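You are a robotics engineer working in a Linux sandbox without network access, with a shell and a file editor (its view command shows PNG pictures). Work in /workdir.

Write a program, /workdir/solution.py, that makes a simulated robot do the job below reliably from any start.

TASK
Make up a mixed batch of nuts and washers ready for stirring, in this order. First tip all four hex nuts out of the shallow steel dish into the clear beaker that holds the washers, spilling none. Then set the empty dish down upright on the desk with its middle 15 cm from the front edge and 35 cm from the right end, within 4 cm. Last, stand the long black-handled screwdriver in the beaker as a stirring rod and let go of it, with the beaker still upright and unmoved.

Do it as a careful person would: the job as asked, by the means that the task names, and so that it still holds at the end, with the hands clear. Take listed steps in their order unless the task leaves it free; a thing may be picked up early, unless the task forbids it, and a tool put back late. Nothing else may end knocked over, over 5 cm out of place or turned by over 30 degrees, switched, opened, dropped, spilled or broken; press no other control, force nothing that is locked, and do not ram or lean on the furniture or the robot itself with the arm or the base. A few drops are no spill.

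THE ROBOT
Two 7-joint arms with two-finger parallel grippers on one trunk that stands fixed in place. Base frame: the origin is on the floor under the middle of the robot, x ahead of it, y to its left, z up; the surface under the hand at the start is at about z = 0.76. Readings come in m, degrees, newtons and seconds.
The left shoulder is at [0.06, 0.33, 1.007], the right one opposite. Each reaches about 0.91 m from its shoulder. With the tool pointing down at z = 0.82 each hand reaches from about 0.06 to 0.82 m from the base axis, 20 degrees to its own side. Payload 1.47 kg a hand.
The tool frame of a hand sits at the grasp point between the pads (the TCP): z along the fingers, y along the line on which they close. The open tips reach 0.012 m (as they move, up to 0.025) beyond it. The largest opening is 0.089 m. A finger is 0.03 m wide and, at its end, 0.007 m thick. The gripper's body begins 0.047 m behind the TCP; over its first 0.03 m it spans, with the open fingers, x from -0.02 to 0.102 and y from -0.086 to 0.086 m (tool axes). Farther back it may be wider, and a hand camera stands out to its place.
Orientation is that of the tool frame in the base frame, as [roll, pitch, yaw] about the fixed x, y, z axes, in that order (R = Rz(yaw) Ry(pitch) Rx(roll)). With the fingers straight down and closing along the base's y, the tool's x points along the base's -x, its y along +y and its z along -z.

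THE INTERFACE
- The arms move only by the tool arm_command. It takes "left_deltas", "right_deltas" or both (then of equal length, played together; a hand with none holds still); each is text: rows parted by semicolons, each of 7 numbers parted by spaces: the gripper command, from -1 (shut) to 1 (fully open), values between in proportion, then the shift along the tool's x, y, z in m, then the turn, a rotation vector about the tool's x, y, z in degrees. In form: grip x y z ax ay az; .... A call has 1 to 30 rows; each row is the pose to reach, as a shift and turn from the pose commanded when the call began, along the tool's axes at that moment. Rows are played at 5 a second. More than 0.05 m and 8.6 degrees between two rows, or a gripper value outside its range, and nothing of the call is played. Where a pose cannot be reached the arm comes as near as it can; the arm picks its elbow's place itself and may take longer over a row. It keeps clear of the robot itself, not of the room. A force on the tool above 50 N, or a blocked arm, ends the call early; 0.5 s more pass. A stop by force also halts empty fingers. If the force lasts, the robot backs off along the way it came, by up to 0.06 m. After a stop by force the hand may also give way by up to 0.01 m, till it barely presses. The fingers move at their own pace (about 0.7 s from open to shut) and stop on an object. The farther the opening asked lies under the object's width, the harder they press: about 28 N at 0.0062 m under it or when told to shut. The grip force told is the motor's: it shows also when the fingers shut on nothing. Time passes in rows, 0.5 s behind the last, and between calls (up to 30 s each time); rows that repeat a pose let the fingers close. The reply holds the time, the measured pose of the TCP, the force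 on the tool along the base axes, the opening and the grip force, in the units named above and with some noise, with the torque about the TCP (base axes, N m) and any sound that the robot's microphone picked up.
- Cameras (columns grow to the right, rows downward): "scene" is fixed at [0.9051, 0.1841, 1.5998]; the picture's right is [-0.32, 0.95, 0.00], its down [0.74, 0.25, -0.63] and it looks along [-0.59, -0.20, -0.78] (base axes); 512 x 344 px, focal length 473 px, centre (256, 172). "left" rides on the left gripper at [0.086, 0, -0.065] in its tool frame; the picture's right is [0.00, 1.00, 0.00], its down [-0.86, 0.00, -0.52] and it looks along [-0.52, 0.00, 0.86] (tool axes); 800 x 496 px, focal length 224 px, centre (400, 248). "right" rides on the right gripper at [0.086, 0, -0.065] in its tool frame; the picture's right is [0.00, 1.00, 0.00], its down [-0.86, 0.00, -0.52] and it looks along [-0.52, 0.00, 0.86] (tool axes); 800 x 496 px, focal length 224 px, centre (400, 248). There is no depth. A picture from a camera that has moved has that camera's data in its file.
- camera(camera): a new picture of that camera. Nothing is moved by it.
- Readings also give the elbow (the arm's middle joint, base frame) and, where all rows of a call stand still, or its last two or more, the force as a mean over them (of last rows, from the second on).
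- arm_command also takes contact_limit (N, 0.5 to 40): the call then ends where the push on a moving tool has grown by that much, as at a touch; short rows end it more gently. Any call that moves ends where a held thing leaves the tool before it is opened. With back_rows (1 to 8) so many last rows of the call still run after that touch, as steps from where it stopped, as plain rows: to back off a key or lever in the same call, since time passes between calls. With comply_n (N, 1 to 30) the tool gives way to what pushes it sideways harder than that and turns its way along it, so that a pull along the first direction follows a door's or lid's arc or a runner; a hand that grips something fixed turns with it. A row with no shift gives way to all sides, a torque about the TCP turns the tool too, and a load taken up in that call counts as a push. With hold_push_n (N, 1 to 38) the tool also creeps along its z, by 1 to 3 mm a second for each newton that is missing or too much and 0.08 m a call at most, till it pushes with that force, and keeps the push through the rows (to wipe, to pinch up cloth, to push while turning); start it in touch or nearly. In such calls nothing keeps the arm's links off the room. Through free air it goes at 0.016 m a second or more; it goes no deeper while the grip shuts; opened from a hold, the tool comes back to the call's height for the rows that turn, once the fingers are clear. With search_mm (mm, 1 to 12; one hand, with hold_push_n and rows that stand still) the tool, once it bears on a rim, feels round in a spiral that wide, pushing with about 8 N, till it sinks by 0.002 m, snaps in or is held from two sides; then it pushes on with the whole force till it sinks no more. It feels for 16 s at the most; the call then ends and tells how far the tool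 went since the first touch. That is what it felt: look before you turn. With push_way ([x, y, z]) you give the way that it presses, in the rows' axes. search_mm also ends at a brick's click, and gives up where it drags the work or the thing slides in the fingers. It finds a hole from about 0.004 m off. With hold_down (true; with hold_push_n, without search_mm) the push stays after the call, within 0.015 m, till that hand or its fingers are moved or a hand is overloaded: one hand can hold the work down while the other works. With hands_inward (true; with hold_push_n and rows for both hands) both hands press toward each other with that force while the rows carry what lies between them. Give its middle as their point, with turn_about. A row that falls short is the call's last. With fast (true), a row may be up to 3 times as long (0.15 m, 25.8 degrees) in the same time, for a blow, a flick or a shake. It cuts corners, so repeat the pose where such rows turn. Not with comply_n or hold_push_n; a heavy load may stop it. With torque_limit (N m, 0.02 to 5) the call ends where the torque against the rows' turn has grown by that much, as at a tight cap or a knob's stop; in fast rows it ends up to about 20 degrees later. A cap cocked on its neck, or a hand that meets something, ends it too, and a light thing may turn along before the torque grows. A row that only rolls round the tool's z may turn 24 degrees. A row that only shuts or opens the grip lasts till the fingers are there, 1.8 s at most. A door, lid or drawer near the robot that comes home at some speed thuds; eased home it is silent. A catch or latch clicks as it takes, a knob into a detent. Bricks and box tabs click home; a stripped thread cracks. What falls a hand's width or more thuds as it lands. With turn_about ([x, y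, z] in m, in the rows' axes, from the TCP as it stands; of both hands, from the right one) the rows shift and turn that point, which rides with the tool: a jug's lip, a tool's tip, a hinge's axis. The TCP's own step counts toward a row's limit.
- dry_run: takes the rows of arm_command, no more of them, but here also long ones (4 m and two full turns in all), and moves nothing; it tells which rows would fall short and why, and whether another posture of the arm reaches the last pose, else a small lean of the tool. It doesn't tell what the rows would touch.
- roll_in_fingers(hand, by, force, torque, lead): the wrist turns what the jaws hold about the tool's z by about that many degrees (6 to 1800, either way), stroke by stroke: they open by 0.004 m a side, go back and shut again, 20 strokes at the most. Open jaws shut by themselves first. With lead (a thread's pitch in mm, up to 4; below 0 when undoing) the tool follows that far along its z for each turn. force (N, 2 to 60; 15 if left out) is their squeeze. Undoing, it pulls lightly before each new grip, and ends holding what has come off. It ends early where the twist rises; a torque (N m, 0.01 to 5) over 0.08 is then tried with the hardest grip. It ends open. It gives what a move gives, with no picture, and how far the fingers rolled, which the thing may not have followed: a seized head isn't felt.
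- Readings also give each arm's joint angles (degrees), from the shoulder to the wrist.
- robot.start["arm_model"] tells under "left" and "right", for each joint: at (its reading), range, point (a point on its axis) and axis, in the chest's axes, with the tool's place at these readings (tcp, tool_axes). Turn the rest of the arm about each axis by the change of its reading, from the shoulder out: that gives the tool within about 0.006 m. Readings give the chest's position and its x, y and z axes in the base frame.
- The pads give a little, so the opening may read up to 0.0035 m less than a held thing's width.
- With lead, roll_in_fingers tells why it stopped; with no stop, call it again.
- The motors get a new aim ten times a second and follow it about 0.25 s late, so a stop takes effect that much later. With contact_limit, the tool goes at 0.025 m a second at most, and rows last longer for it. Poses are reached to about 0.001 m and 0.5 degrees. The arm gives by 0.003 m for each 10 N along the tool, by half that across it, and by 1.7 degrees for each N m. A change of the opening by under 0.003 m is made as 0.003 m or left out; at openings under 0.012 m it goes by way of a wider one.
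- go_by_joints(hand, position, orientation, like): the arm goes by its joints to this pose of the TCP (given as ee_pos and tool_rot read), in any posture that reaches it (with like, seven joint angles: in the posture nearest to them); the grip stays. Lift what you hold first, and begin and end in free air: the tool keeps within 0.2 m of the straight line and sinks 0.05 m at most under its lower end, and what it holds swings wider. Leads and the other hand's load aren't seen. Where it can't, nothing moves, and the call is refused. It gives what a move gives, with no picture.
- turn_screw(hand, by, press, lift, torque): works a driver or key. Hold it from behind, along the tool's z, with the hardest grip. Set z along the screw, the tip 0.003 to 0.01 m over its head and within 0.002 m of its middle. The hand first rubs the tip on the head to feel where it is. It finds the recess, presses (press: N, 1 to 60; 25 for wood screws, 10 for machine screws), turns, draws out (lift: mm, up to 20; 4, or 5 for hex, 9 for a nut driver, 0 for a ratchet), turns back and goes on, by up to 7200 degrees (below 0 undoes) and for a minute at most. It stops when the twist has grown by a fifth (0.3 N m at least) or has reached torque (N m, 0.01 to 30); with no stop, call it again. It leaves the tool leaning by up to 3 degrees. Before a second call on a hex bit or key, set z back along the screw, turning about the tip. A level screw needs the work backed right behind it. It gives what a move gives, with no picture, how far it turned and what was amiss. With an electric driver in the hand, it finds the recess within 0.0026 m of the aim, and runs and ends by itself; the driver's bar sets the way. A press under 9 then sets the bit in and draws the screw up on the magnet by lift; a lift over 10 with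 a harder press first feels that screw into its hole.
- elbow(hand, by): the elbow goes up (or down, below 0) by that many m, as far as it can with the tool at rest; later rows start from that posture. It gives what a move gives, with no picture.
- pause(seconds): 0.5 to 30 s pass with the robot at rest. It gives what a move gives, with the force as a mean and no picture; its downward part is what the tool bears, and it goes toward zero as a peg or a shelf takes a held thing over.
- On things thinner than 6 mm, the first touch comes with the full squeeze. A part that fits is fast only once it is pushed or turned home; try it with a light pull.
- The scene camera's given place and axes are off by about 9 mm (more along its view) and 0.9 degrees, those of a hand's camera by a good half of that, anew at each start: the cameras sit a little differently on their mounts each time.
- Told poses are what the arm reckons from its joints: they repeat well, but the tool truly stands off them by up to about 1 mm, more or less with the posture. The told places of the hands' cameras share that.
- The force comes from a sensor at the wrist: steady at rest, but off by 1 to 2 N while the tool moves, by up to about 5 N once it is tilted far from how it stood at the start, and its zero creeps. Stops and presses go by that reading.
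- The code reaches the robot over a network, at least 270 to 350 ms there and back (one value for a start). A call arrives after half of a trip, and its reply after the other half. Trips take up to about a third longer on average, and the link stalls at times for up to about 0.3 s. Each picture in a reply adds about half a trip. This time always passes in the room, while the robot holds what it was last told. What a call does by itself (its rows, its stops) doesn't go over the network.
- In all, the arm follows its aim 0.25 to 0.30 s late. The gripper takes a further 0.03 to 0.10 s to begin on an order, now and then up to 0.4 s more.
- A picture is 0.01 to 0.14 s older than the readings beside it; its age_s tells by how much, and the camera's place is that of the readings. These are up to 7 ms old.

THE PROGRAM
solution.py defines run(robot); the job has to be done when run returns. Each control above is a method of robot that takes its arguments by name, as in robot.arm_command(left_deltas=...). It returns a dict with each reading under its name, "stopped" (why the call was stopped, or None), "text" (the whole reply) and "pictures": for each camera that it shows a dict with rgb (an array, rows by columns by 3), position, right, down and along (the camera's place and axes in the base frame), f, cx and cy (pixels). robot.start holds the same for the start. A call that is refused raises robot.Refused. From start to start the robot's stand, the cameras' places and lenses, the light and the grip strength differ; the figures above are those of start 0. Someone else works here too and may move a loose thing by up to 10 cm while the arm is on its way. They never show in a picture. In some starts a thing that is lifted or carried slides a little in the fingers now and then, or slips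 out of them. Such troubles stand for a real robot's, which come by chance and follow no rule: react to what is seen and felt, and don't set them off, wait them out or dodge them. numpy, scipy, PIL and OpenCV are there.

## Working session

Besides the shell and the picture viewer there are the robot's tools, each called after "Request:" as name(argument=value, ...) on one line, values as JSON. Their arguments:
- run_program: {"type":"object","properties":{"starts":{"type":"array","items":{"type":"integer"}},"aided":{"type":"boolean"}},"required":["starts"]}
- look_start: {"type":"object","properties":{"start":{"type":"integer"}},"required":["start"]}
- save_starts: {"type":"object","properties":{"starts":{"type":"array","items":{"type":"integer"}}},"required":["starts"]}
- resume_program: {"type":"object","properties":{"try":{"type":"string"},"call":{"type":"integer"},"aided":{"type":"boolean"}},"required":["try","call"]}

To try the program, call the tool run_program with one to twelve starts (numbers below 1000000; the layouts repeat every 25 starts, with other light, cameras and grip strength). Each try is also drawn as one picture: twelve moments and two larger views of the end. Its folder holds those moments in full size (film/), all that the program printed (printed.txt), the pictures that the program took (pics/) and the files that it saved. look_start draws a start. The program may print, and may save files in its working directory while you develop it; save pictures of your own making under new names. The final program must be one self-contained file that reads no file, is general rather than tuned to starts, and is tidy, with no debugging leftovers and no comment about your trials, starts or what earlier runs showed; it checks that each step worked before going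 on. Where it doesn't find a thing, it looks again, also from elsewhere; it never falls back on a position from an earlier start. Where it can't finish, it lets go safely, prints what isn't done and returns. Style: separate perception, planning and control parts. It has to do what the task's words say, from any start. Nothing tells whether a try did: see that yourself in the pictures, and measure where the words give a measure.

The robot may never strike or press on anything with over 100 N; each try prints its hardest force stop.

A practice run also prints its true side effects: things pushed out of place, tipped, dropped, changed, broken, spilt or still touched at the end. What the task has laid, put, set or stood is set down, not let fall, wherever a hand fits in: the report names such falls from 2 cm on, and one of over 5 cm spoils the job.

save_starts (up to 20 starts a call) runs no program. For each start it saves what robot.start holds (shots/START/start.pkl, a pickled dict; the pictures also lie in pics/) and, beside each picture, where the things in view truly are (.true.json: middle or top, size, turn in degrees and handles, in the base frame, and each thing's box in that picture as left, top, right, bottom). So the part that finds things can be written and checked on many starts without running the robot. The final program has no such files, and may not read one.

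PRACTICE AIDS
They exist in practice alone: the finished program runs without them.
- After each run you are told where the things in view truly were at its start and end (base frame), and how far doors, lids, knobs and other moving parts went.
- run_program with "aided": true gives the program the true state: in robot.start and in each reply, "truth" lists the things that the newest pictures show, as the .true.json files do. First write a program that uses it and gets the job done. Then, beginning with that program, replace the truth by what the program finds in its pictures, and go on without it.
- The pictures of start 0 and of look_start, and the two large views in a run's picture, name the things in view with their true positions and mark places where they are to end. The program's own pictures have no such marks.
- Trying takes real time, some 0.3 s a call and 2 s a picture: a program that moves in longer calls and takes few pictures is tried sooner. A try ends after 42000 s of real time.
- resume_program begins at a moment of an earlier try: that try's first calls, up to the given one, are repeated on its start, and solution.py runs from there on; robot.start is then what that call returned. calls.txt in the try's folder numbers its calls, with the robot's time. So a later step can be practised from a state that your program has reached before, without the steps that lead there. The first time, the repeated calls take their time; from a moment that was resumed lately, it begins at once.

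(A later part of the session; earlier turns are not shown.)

View /workdir/tmp/m_right.png

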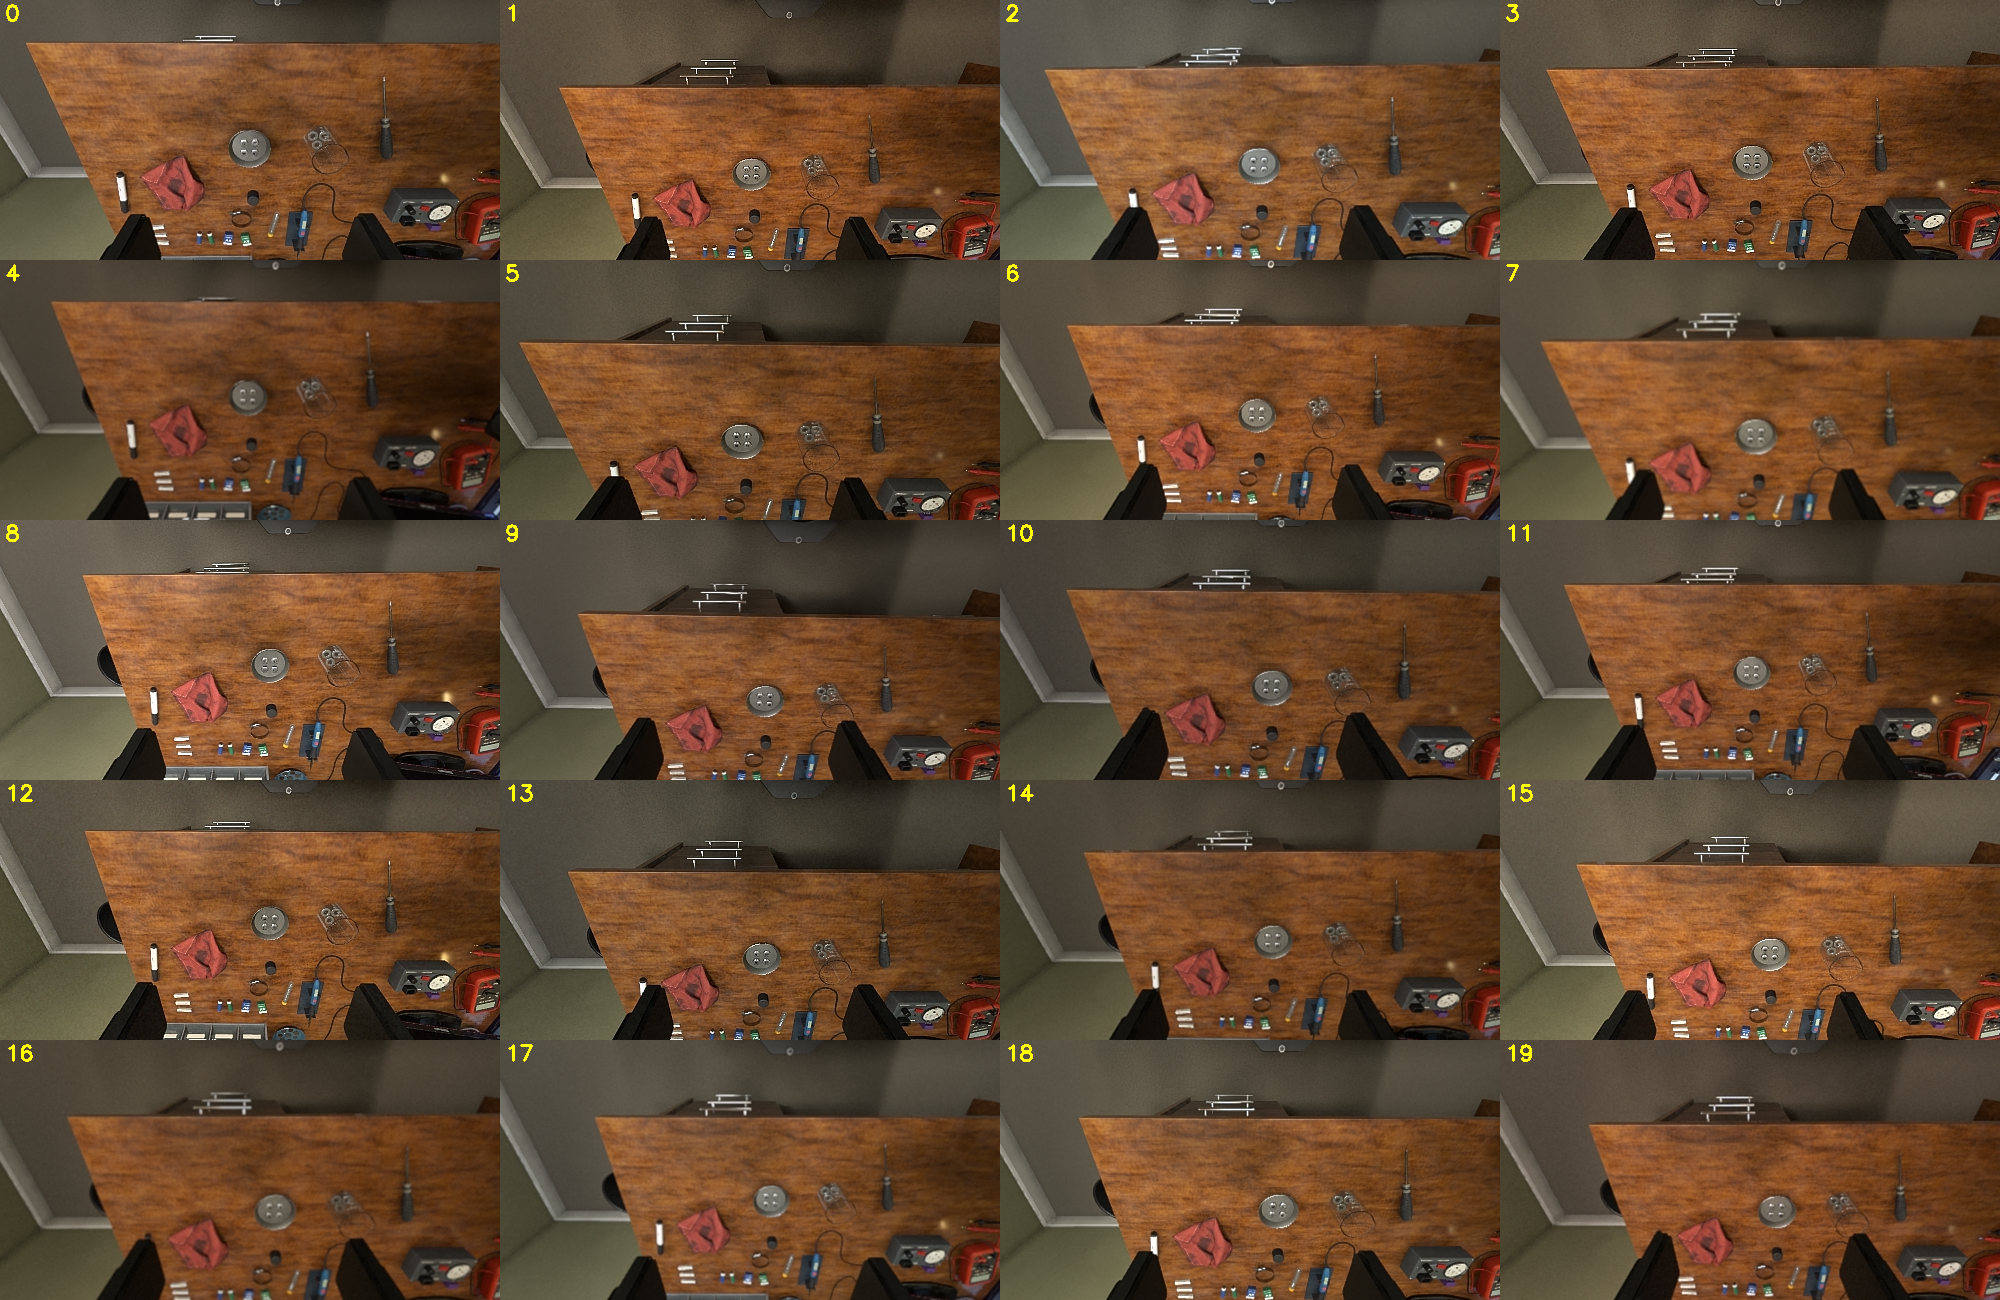

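View /workdir/tmp/m_scene.png

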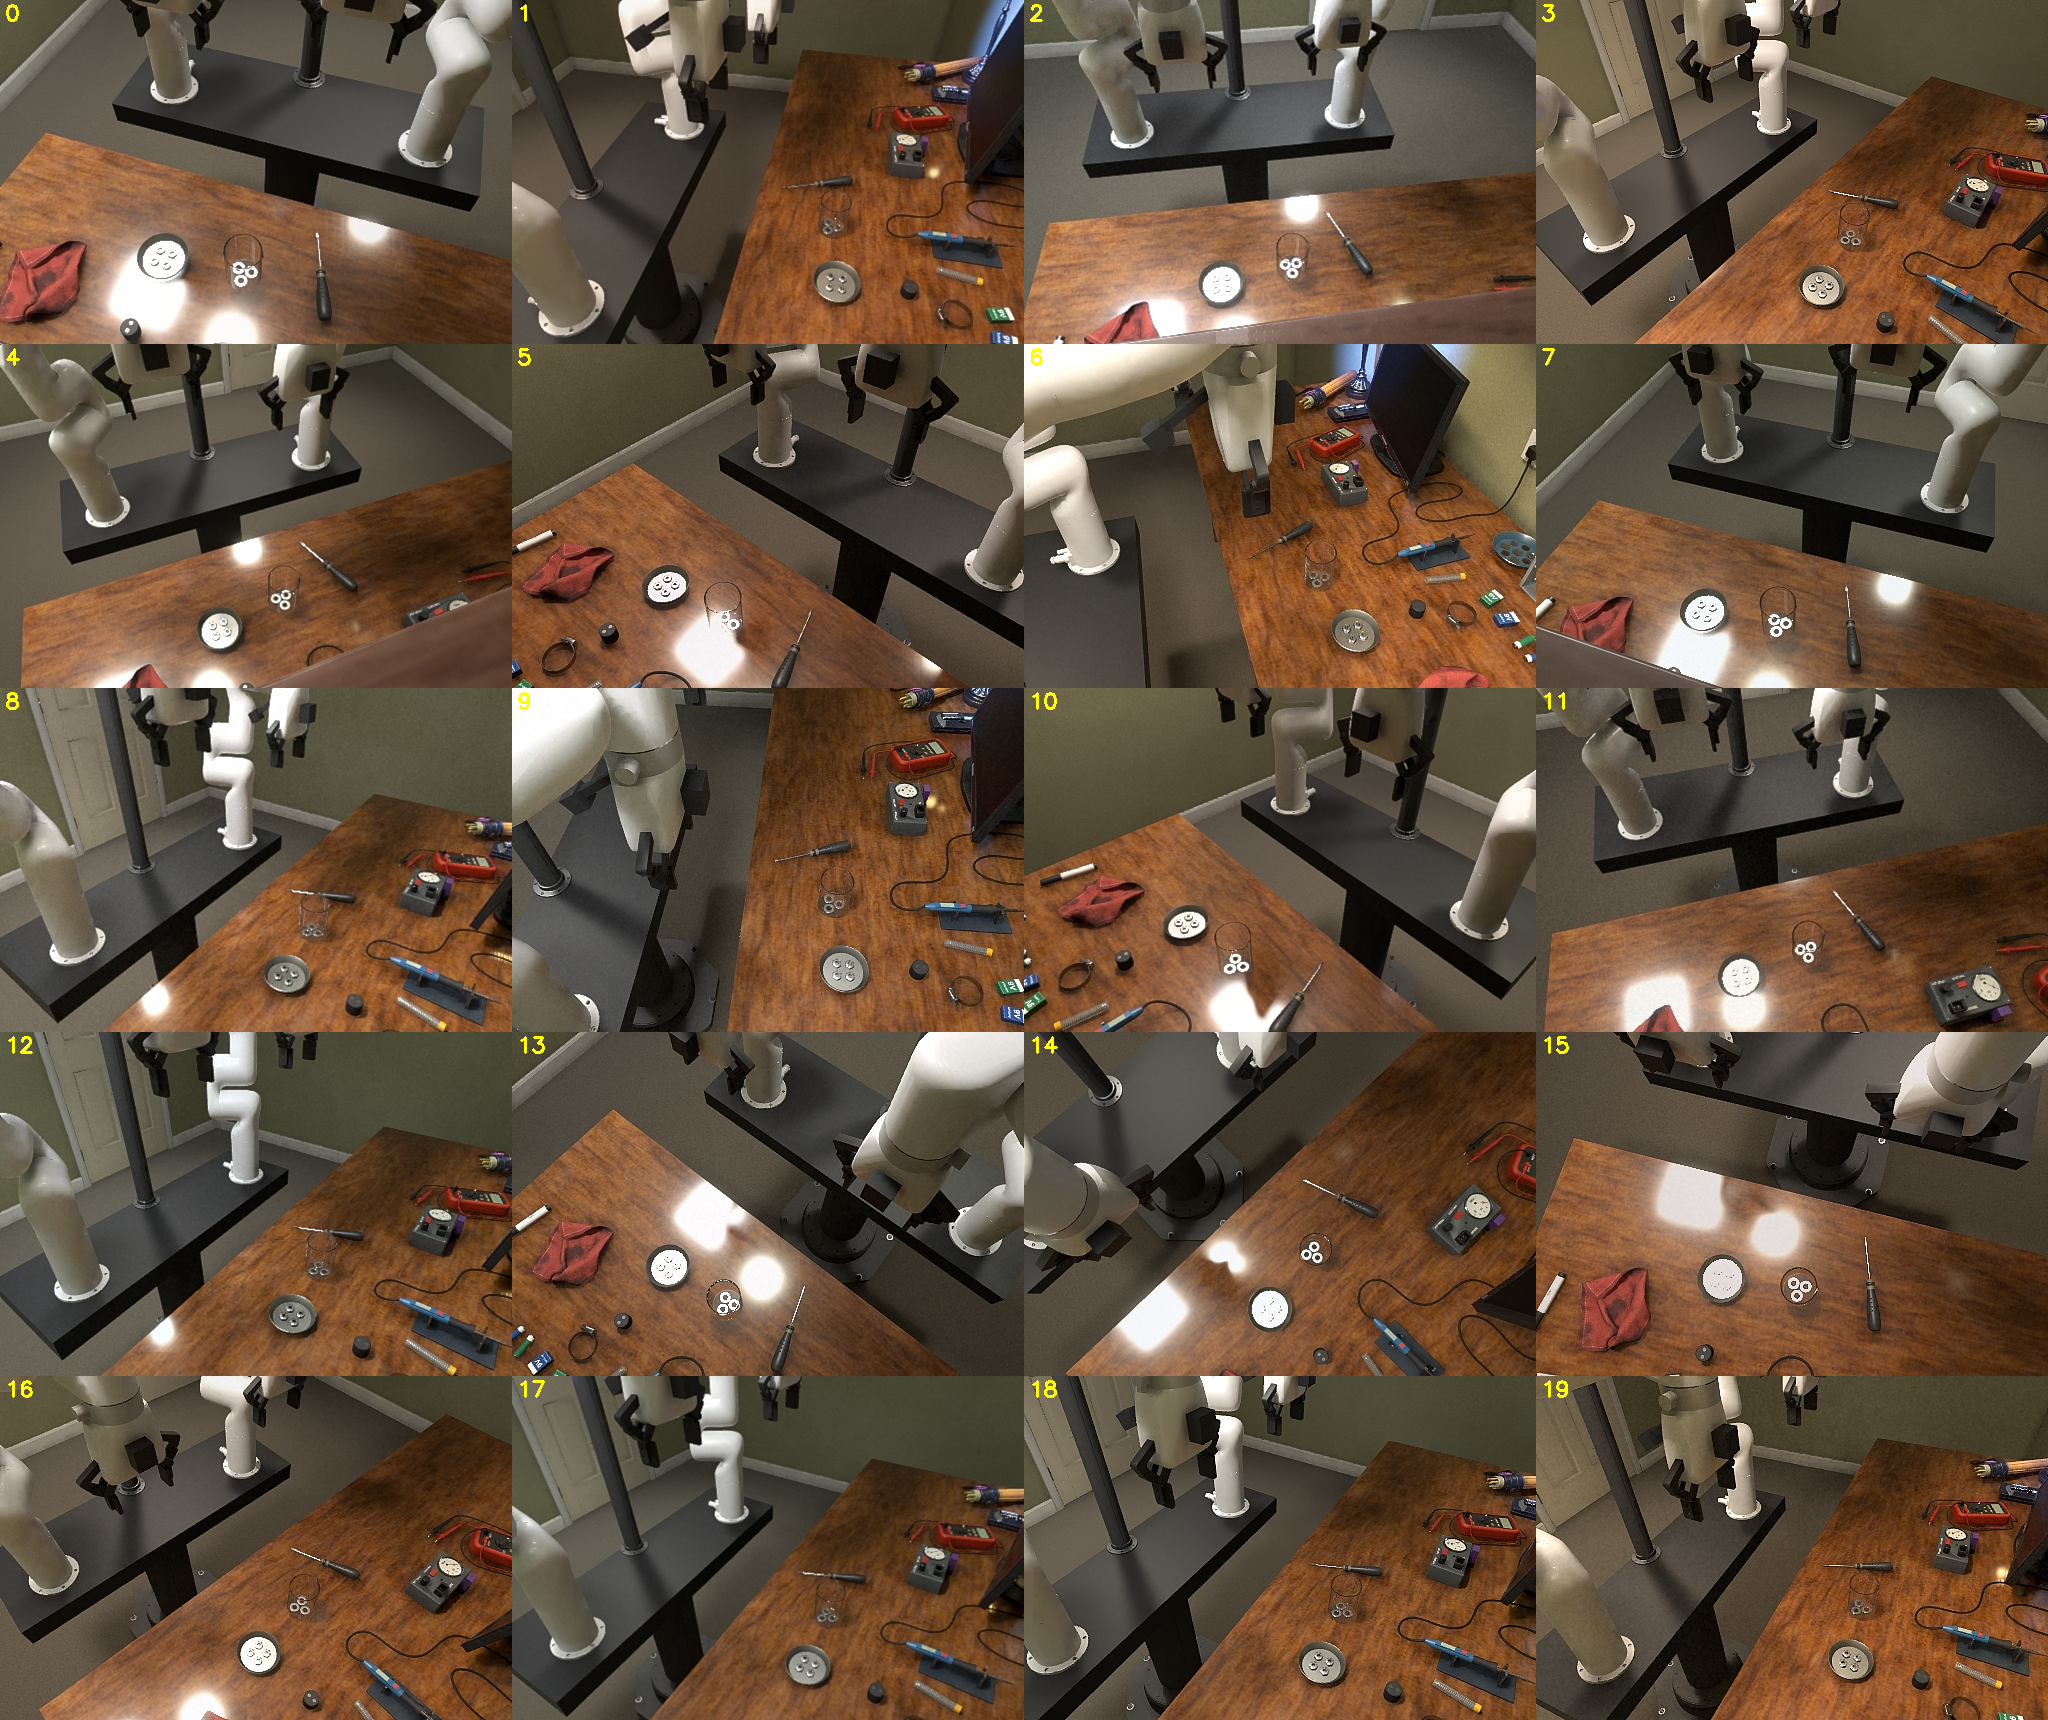

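```bash
cd /workdir && mkdir -p dev && cat > dev/base.py <<'E'
import numpy as np, cv2, pickle
from scipy.spatial.transform import Rotation as Rot
def rot_of(rpy): return Rot.from_euler('xyz', rpy, degrees=True).as_matrix()
def about(axis, deg):
    a=np.asarray(axis,float); return Rot.from_rotvec(a/np.linalg.norm(a)*np.radians(deg)).as_matrix()
DOWN=np.diag([-1.,1.,-1.])
class Arm:
    def __init__(s, robot, hand):
        s.robot=robot; s.hand=hand; s.last=robot.start; s.grip=1.0
    def pose(s):
        return np.array(s.last[s.hand+'_ee_pos']), rot_of(s.last[s.hand+'_tool_rot'])
    def rows(s, poses, grip):
        p0,R0=s.pose(); out=[]
        for p,R in poses:
            d=R0.T@(p-p0); r=Rot.from_matrix(R0.T@R).as_rotvec(degrees=True)
            out.append('%.3f %.5f %.5f %.5f %.3f %.3f %.3f'%(grip,*d,*r))
        return '; '.join(out)
    def play(s, poses, grip=None, **kw):
        if grip is not None: s.grip=grip
        for i in range(0,len(poses),30):
            s.last=s.robot.arm_command(**{s.hand+'_deltas':s.rows(poses[i:i+30],s.grip)},**kw)
            if s.last['stopped']: print('STOP',s.last['stopped']); break
        return s.last
    def move(s,p,R=None,grip=None,step=0.04,turn=7.5,**kw):
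        p0,R0=s.pose(); p=np.asarray(p,float)
        if R is None: R=R0
        rv=Rot.from_matrix(R0.T@R).as_rotvec()
        n=max(1,int(np.ceil(max(np.linalg.norm(p-p0)/step,np.degrees(np.linalg.norm(rv))/turn))))
        return s.play([(p0+(p-p0)*t,R0@Rot.from_rotvec(rv*t).as_matrix()) for t in np.arange(1,n+1)/n],grip,**kw)
def truth(r,name):
    return [t for t in r['truth'] if t['name']==name] if isinstance(r['truth'],list) else [t for t in r['truth']['things'] if t['name']==name]
E
cat dev/base.py > solution.py; cat >> solution.py <<'E'
def run(robot):
    print(robot.start['truth'])
    R=Arm(robot,'right'); L=Arm(robot,'left')
    log=[]
    def snap(a,tag):
        r=robot.camera(camera=a.hand); log.append((tag,r['pictures'][a.hand])); 
        print(tag,a.pose()[0], a.last[a.hand+'_joint angles'])
    L.move([0.36,0.30,1.15])
    r=R.move([0.54,-0.13,0.90],DOWN); print(r['text']); print(r.keys(), r['pictures'].keys())
    snap(R,'dish')
    R.move([0.55,-0.13,0.81],DOWN); snap(R,'dish_close')
    R.move([0.50,-0.13,0.90],DOWN)
    R.move([0.47,-0.13,0.80],about([0,1,0],-40)@DOWN); snap(R,'dish_side')
    R.move([0.40,-0.13,0.90],DOWN)
    R.move([0.52,0.03,0.92],DOWN); snap(R,'beaker')
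    R.move([0.58,0.03,0.90],DOWN); snap(R,'beaker2')
    R.move([0.40,-0.2,1.1],DOWN)
    L.move([0.50,0.17,0.85],DOWN); snap(L,'sd')
    L.move([0.52,0.17,0.80],DOWN); snap(L,'sd2')
    L.move([0.50,0.17,0.95],DOWN)
    pickle.dump(log,open('log.pkl','wb'))
E
python3 -c "import mujoco" ; pip list 2>/dev/null | head -40
```

```text
(no output)
```

Request:
run_program(starts=[0], aided=true)

```text
start 0: the program ran to its end; ended at 34 s after 19 calls; force stops 0; side effects: none; picture: runs/002_start0/film.png
truly, at the start (base frame, m): fuse dish middle [0.54, -0.13, 0.77], turned -90.0 degrees; lab beaker middle [0.52, 0.032, 0.807], turned -90.0 degrees; nut middle [0.527, -0.117, 0.768], turned -90.0 degrees; nut middle [0.527, -0.143, 0.768], turned -90.0 degrees; nut middle [0.553, -0.117, 0.768], turned -90.0 degrees; nut middle [0.553, -0.143, 0.768], turned -90.0 degrees; desk front top [0.45, 0.25, 0.76], turned -90.0 degrees; flat screwdriver middle [0.472, 0.17, 0.769], turned -71.0 degrees
truly, at the end (base frame, m): fuse dish middle [0.54, -0.13, 0.77], turned -90.0 degrees; lab beaker middle [0.52, 0.032, 0.807], turned -90.0 degrees; nut middle [0.527, -0.117, 0.768], turned -90.0 degrees; nut middle [0.527, -0.143, 0.768], turned -90.0 degrees; nut middle [0.553, -0.117, 0.768], turned -90.0 degrees; nut middle [0.553, -0.143, 0.768], turned -90.0 degrees; desk front top [0.45, 0.25, 0.76], turned -90.0 degrees; flat screwdriver middle [0.472, 0.17, 0.769], turned -71.0 degrees; washer middle [0.512, 0.017, 0.765], turned -90.0 degrees; fuse holder cap middle [0.692, 0.278, 0.821], turned -90.0 degrees; tester switch middle [0.692, 0.319, 0.814], turned to -10.0 degrees (shut -10.0, open 10.0); fuel gauge tester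 middle [0.721, 0.33, 0.795], turned -90.0 degrees; soldering iron middle [0.821, 0.02, 0.8], turned 0.0 degrees; tester battery middle [0.763, 0.375, 0.796], turned -90.0 degrees; new sender float middle [0.69, -0.12, 0.775], turned -90.0 degrees; soldering iron stand middle [0.83, 0.02, 0.785], turned 0.0 degrees
truly, parts that move: tester switch turns from -10 (shut) to 10 (open) degrees: -10 at the start, -10 to -10 on the way, -10 at the end; soldering iron power key slides from 0 (shut) to 1 (open) mm: -0 at the start, -0 to -0 on the way, -0 at the end; fuel gauge needle turns from 0 (shut) to 100 (open) degrees: -0 at the start, -0 to -0 on the way, -0 at the end
17, 0.768], 'size': [0.019, 0.016, 0.008], 'yaw': -90.0, 'tilt': 0, 'foot_top_z': [0.764, 0.772]}, {'name': 'nut', 'centre': [0.527, -0.143, 0.768], 'size': [0.019, 0.016, 0.008], 'yaw': -90.0, 'tilt': 0, 'foot_top_z': [0.764, 0.772]}, {'name': 'nut', 'centre': [0.553, -0.117, 0.768], 'size': [0.019, 0.016, 0.008], 'yaw': -90.0, 'tilt': 0, 'foot_top_z': [0.764, 0.772]}, {'name': 'nut', 'centre': [0.553, -0.143, 0.768], 'size': [0.019, 0.016, 0.008], 'yaw': -90.0, 'tilt': 0, 'foot_top_z': [0.764, 0.772]}, {'name': 'desk front', 'top': [0.45, 0.25, 0.76], 'size': [1.5, 0.24], 'yaw': -90.0}, {'name': 'flat screwdriver', 'centre': [0.472, 0.17, 0.769], 'size': [0.027, 0.027, 0.194], 'yaw': -71.0, 'tilt': 93, 'foot_top_z': [0.747, 0.791]}]
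time: 5.4
left_ee_pos: [0.3598, 0.3002, 1.1502]
left_tool_rot: [-179.8, 0.1, -179.9]
left_force: [0.1, -0.2, -0.1]
left_wrist_torque: [0.03, 0.02, -0.01]
left_finger_gap: 0.0888
left_grasp_force: 0.1
left_joint angles: [59.7, -40.9, -31.5, 114.3, -20.3, 101.3, -149.3]
left_elbow: [0.004, 0.48, 1.258]
right_ee_pos: [0.5404, -0.1298, 0.9009]
right_tool_rot: [-179.8, -0.1, -179.8]
right_force: [0.2, -0.1, 0.0]
right_wrist_torque: [0.01, 0.03, 0.0]
right_finger_gap: 0.0888
right_grasp_force: 0.0
right_joint angles: [49.0, 15.2, -28.4, 111.2, 8.5, 55.8, -163.6]
right_elbow: [0.158, -0.2549, 1.278]
right joints allow a turn about the tool's z of: [360.0, -10.0]
chest position: [0.0, 0.0, 1.0069]
chest axes: [[1.0, 0.0, 0.0], [0.0, 1.0, 0.0], [0.0, 0.0, 1.0]]
dict_keys(['stopped', 'text', 'time', 'left_ee_pos', 'left_tool_rot', 'left_force', 'left_wrist_torque', 'left_finger_gap', 'left_grasp_force', 'left_joint angles', 'left_elbow', 'right_ee_pos', 'right_tool_rot', 'right_force', 'right_wrist_torque', 'right_finger_gap', 'right_grasp_force', 'right_joint angles', 'right_elbow', "right joints allow a turn about the tool's z of", 'chest position', 'chest axes', 'truth', 'pictures']) dict_keys([])
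dish [ 0.5404 -0.1298  0.9009] [49.0, 15.2, -28.4, 111.2, 8.5, 55.8, -163.6]
dish_close [ 0.5493 -0.1295  0.8097] [47.1, 25.7, -26.6, 113.7, 16.2, 44.1, -168.6]
dish_side [ 0.47   -0.1298  0.7997] [70.2, 13.1, -43.9, 140.4, -119.0, 10.9, -33.5]
beaker [0.5197 0.031  0.9199] [76.3, 33.4, -49.2, 91.3, 26.7, 68.0, -158.7]
beaker2 [0.5792 0.0305 0.9004] [65.8, 43.8, -46.1, 77.9, 31.6, 71.3, -162.3]
sd [0.5001 0.1708 0.8501] [73.0, 15.3, -54.5, 126.3, 17.4, 46.0, -172.7]
sd2 [0.5204 0.1687 0.8   ] [55.2, 22.3, -36.7, 123.5, 20.5, 40.1, -175.3]
```

View /workdir/runs/002_start0/film.png

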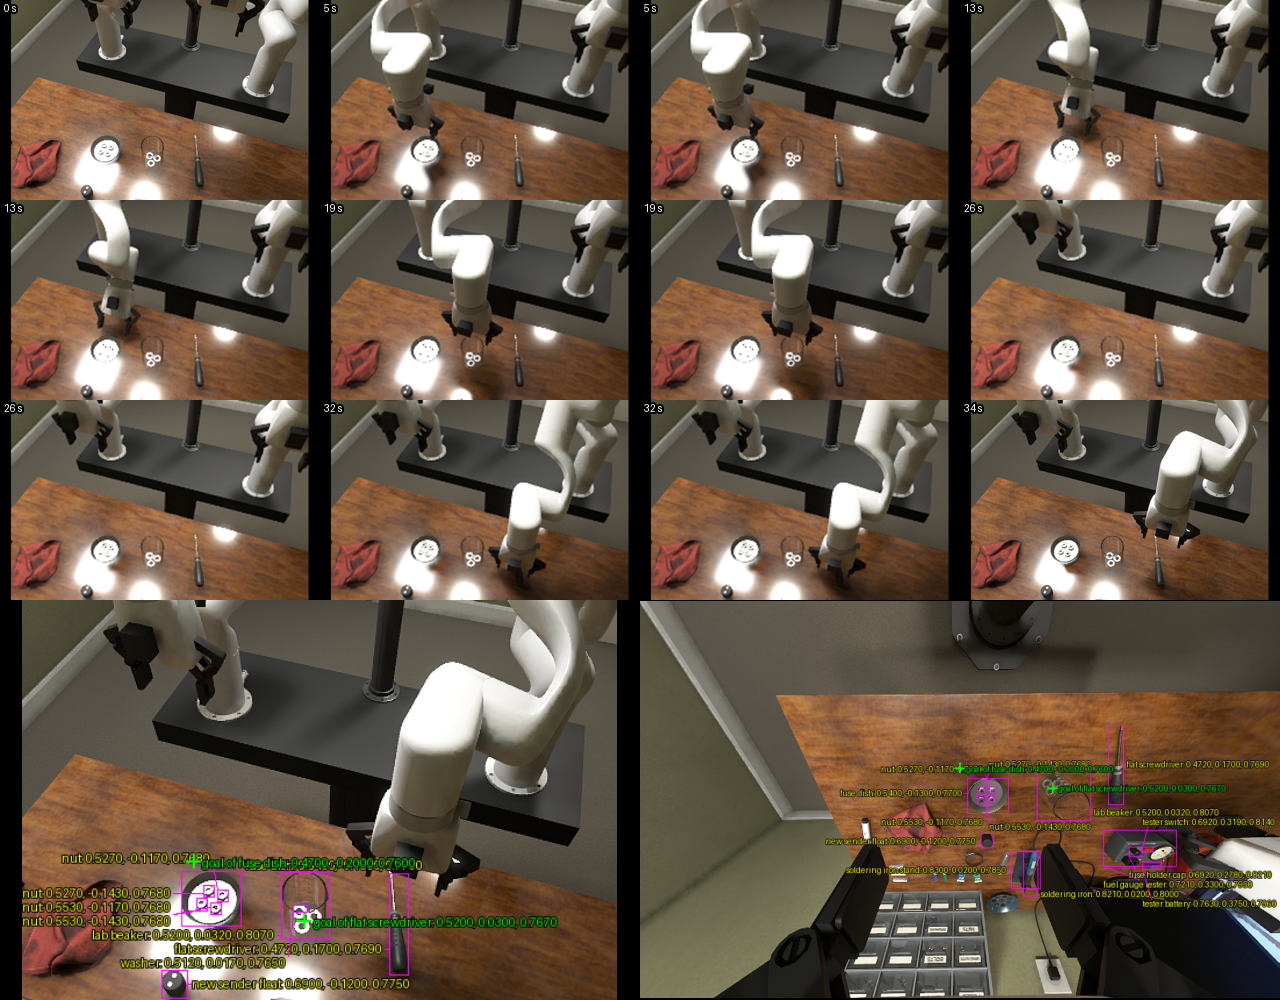

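```bash
cd /workdir/runs/002_start0/pics && python3 -c "
import cv2,numpy as np
f=['004_right','006_right','010_right','014_right','016_right','023_left']
ims=[cv2.imread(x+'.png') for x in f]
cv2.imwrite('/workdir/tmp/a.png',np.vstack([np.hstack(ims[i:i+2]) for i in (0,2,4)]))"
```

```text
(no output)
```

View /workdir/tmp/a.png

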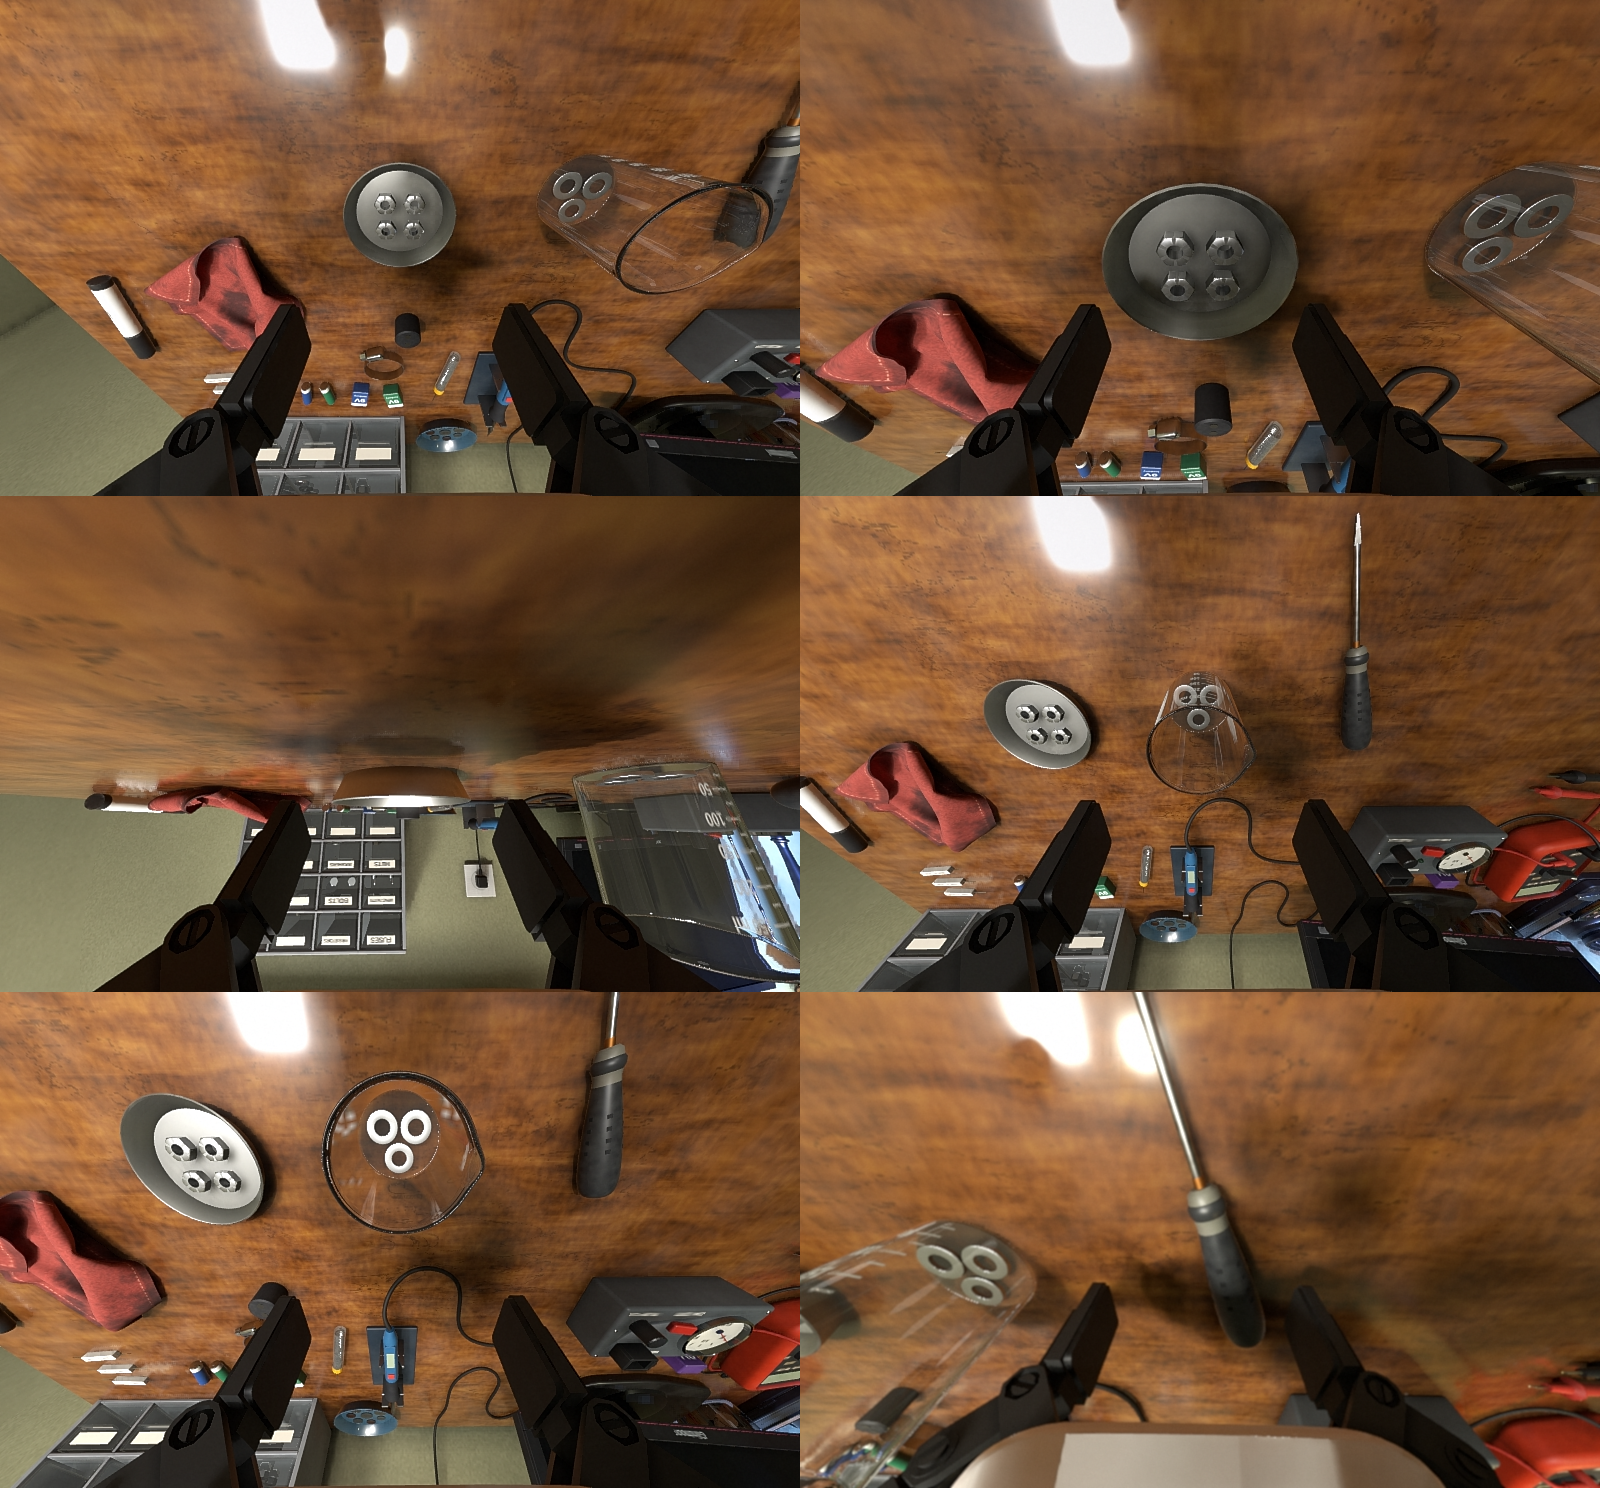

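```bash
cd /workdir && cat > dev/vis.py <<'E'
import numpy as np, cv2, json
def load(path):
    j=json.load(open(path+'.json')); p={k:(np.array(v) if isinstance(v,list) else v) for k,v in j.items()}
    p['rgb']=cv2.imread(path+'.png')[:,:,::-1].copy(); return p
def project(pic,P):
    d=np.asarray(P,float)-pic['position']; z=d@pic['along']
    return np.stack([pic['cx']+pic['f']*(d@pic['right'])/z, pic['cy']+pic['f']*(d@pic['down'])/z],-1)
def ray(pic,u,v): return pic['along']+pic['right']*(u-pic['cx'])/pic['f']+pic['down']*(v-pic['cy'])/pic['f']
def onplane(pic,u,v,z):
    r=ray(pic,u,v); return pic['position']+r*(z-pic['position'][2])/r[2]
def ortho(pic,c,z,half,res):
    n=int(2*half/res); g=(np.arange(n)-n/2)*res
    X,Y=np.meshgrid(c[0]+g,c[1]+g,indexing='ij')
    uv=project(pic,np.stack([X,Y,np.full_like(X,z)],-1)).astype(np.float32)
    return cv2.remap(pic['rgb'],uv[...,0],uv[...,1],cv2.INTER_CUBIC)
def grid(im,half,res,step=0.01):
    im=im.copy(); n=im.shape[0]
    for k in np.arange(-int(half/step),int(half/step)+1):
        q=int(round(n/2+k*step/res)); 
        for r in np.arange(-int(half/step),int(half/step)+1):
            cv2.circle(im,(q,int(round(n/2+r*step/res))),1,(0,255,0) if k and r else (255,0,0),-1)
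    return im
E
python3 - <<'E'
import sys; sys.path.insert(0,'dev')
from vis import *
d='runs/002_start0/pics/'
a=load(d+'006_right'); b=load(d+'016_right'); s=load(d+'010_right'); c=load(d+'014_right')
res=0.00025
t=[grid(ortho(a,(0.54,-0.13),0.779,0.06,res),0.06,res),grid(ortho(a,(0.54,-0.13),0.764,0.06,res),0.06,res),grid(ortho(b,(0.52,0.03),0.855,0.06,res),0.06,res)]
# side view on the plane x=0.54
g=(np.arange(480)-240)*res
Z,Y=np.meshgrid(0.77-g,-0.13+g,indexing='ij')
uv=project(s,np.stack([np.full_like(Y,0.535),Y,Z],-1)).astype(np.float32)
u=[grid(cv2.remap(s['rgb'],uv[...,0],uv[...,1],cv2.INTER_CUBIC),0.06,res),grid(ortho(b,(0.52,0.03),0.765,0.06,res),0.06,res),grid(ortho(c,(0.472,0.17),0.770,0.12,res*2),0.12,res*2)]
cv2.imwrite('tmp/a.png',np.vstack([np.hstack(t),np.hstack(u)])[:,:,::-1])
E
```

```text
(no output)
```

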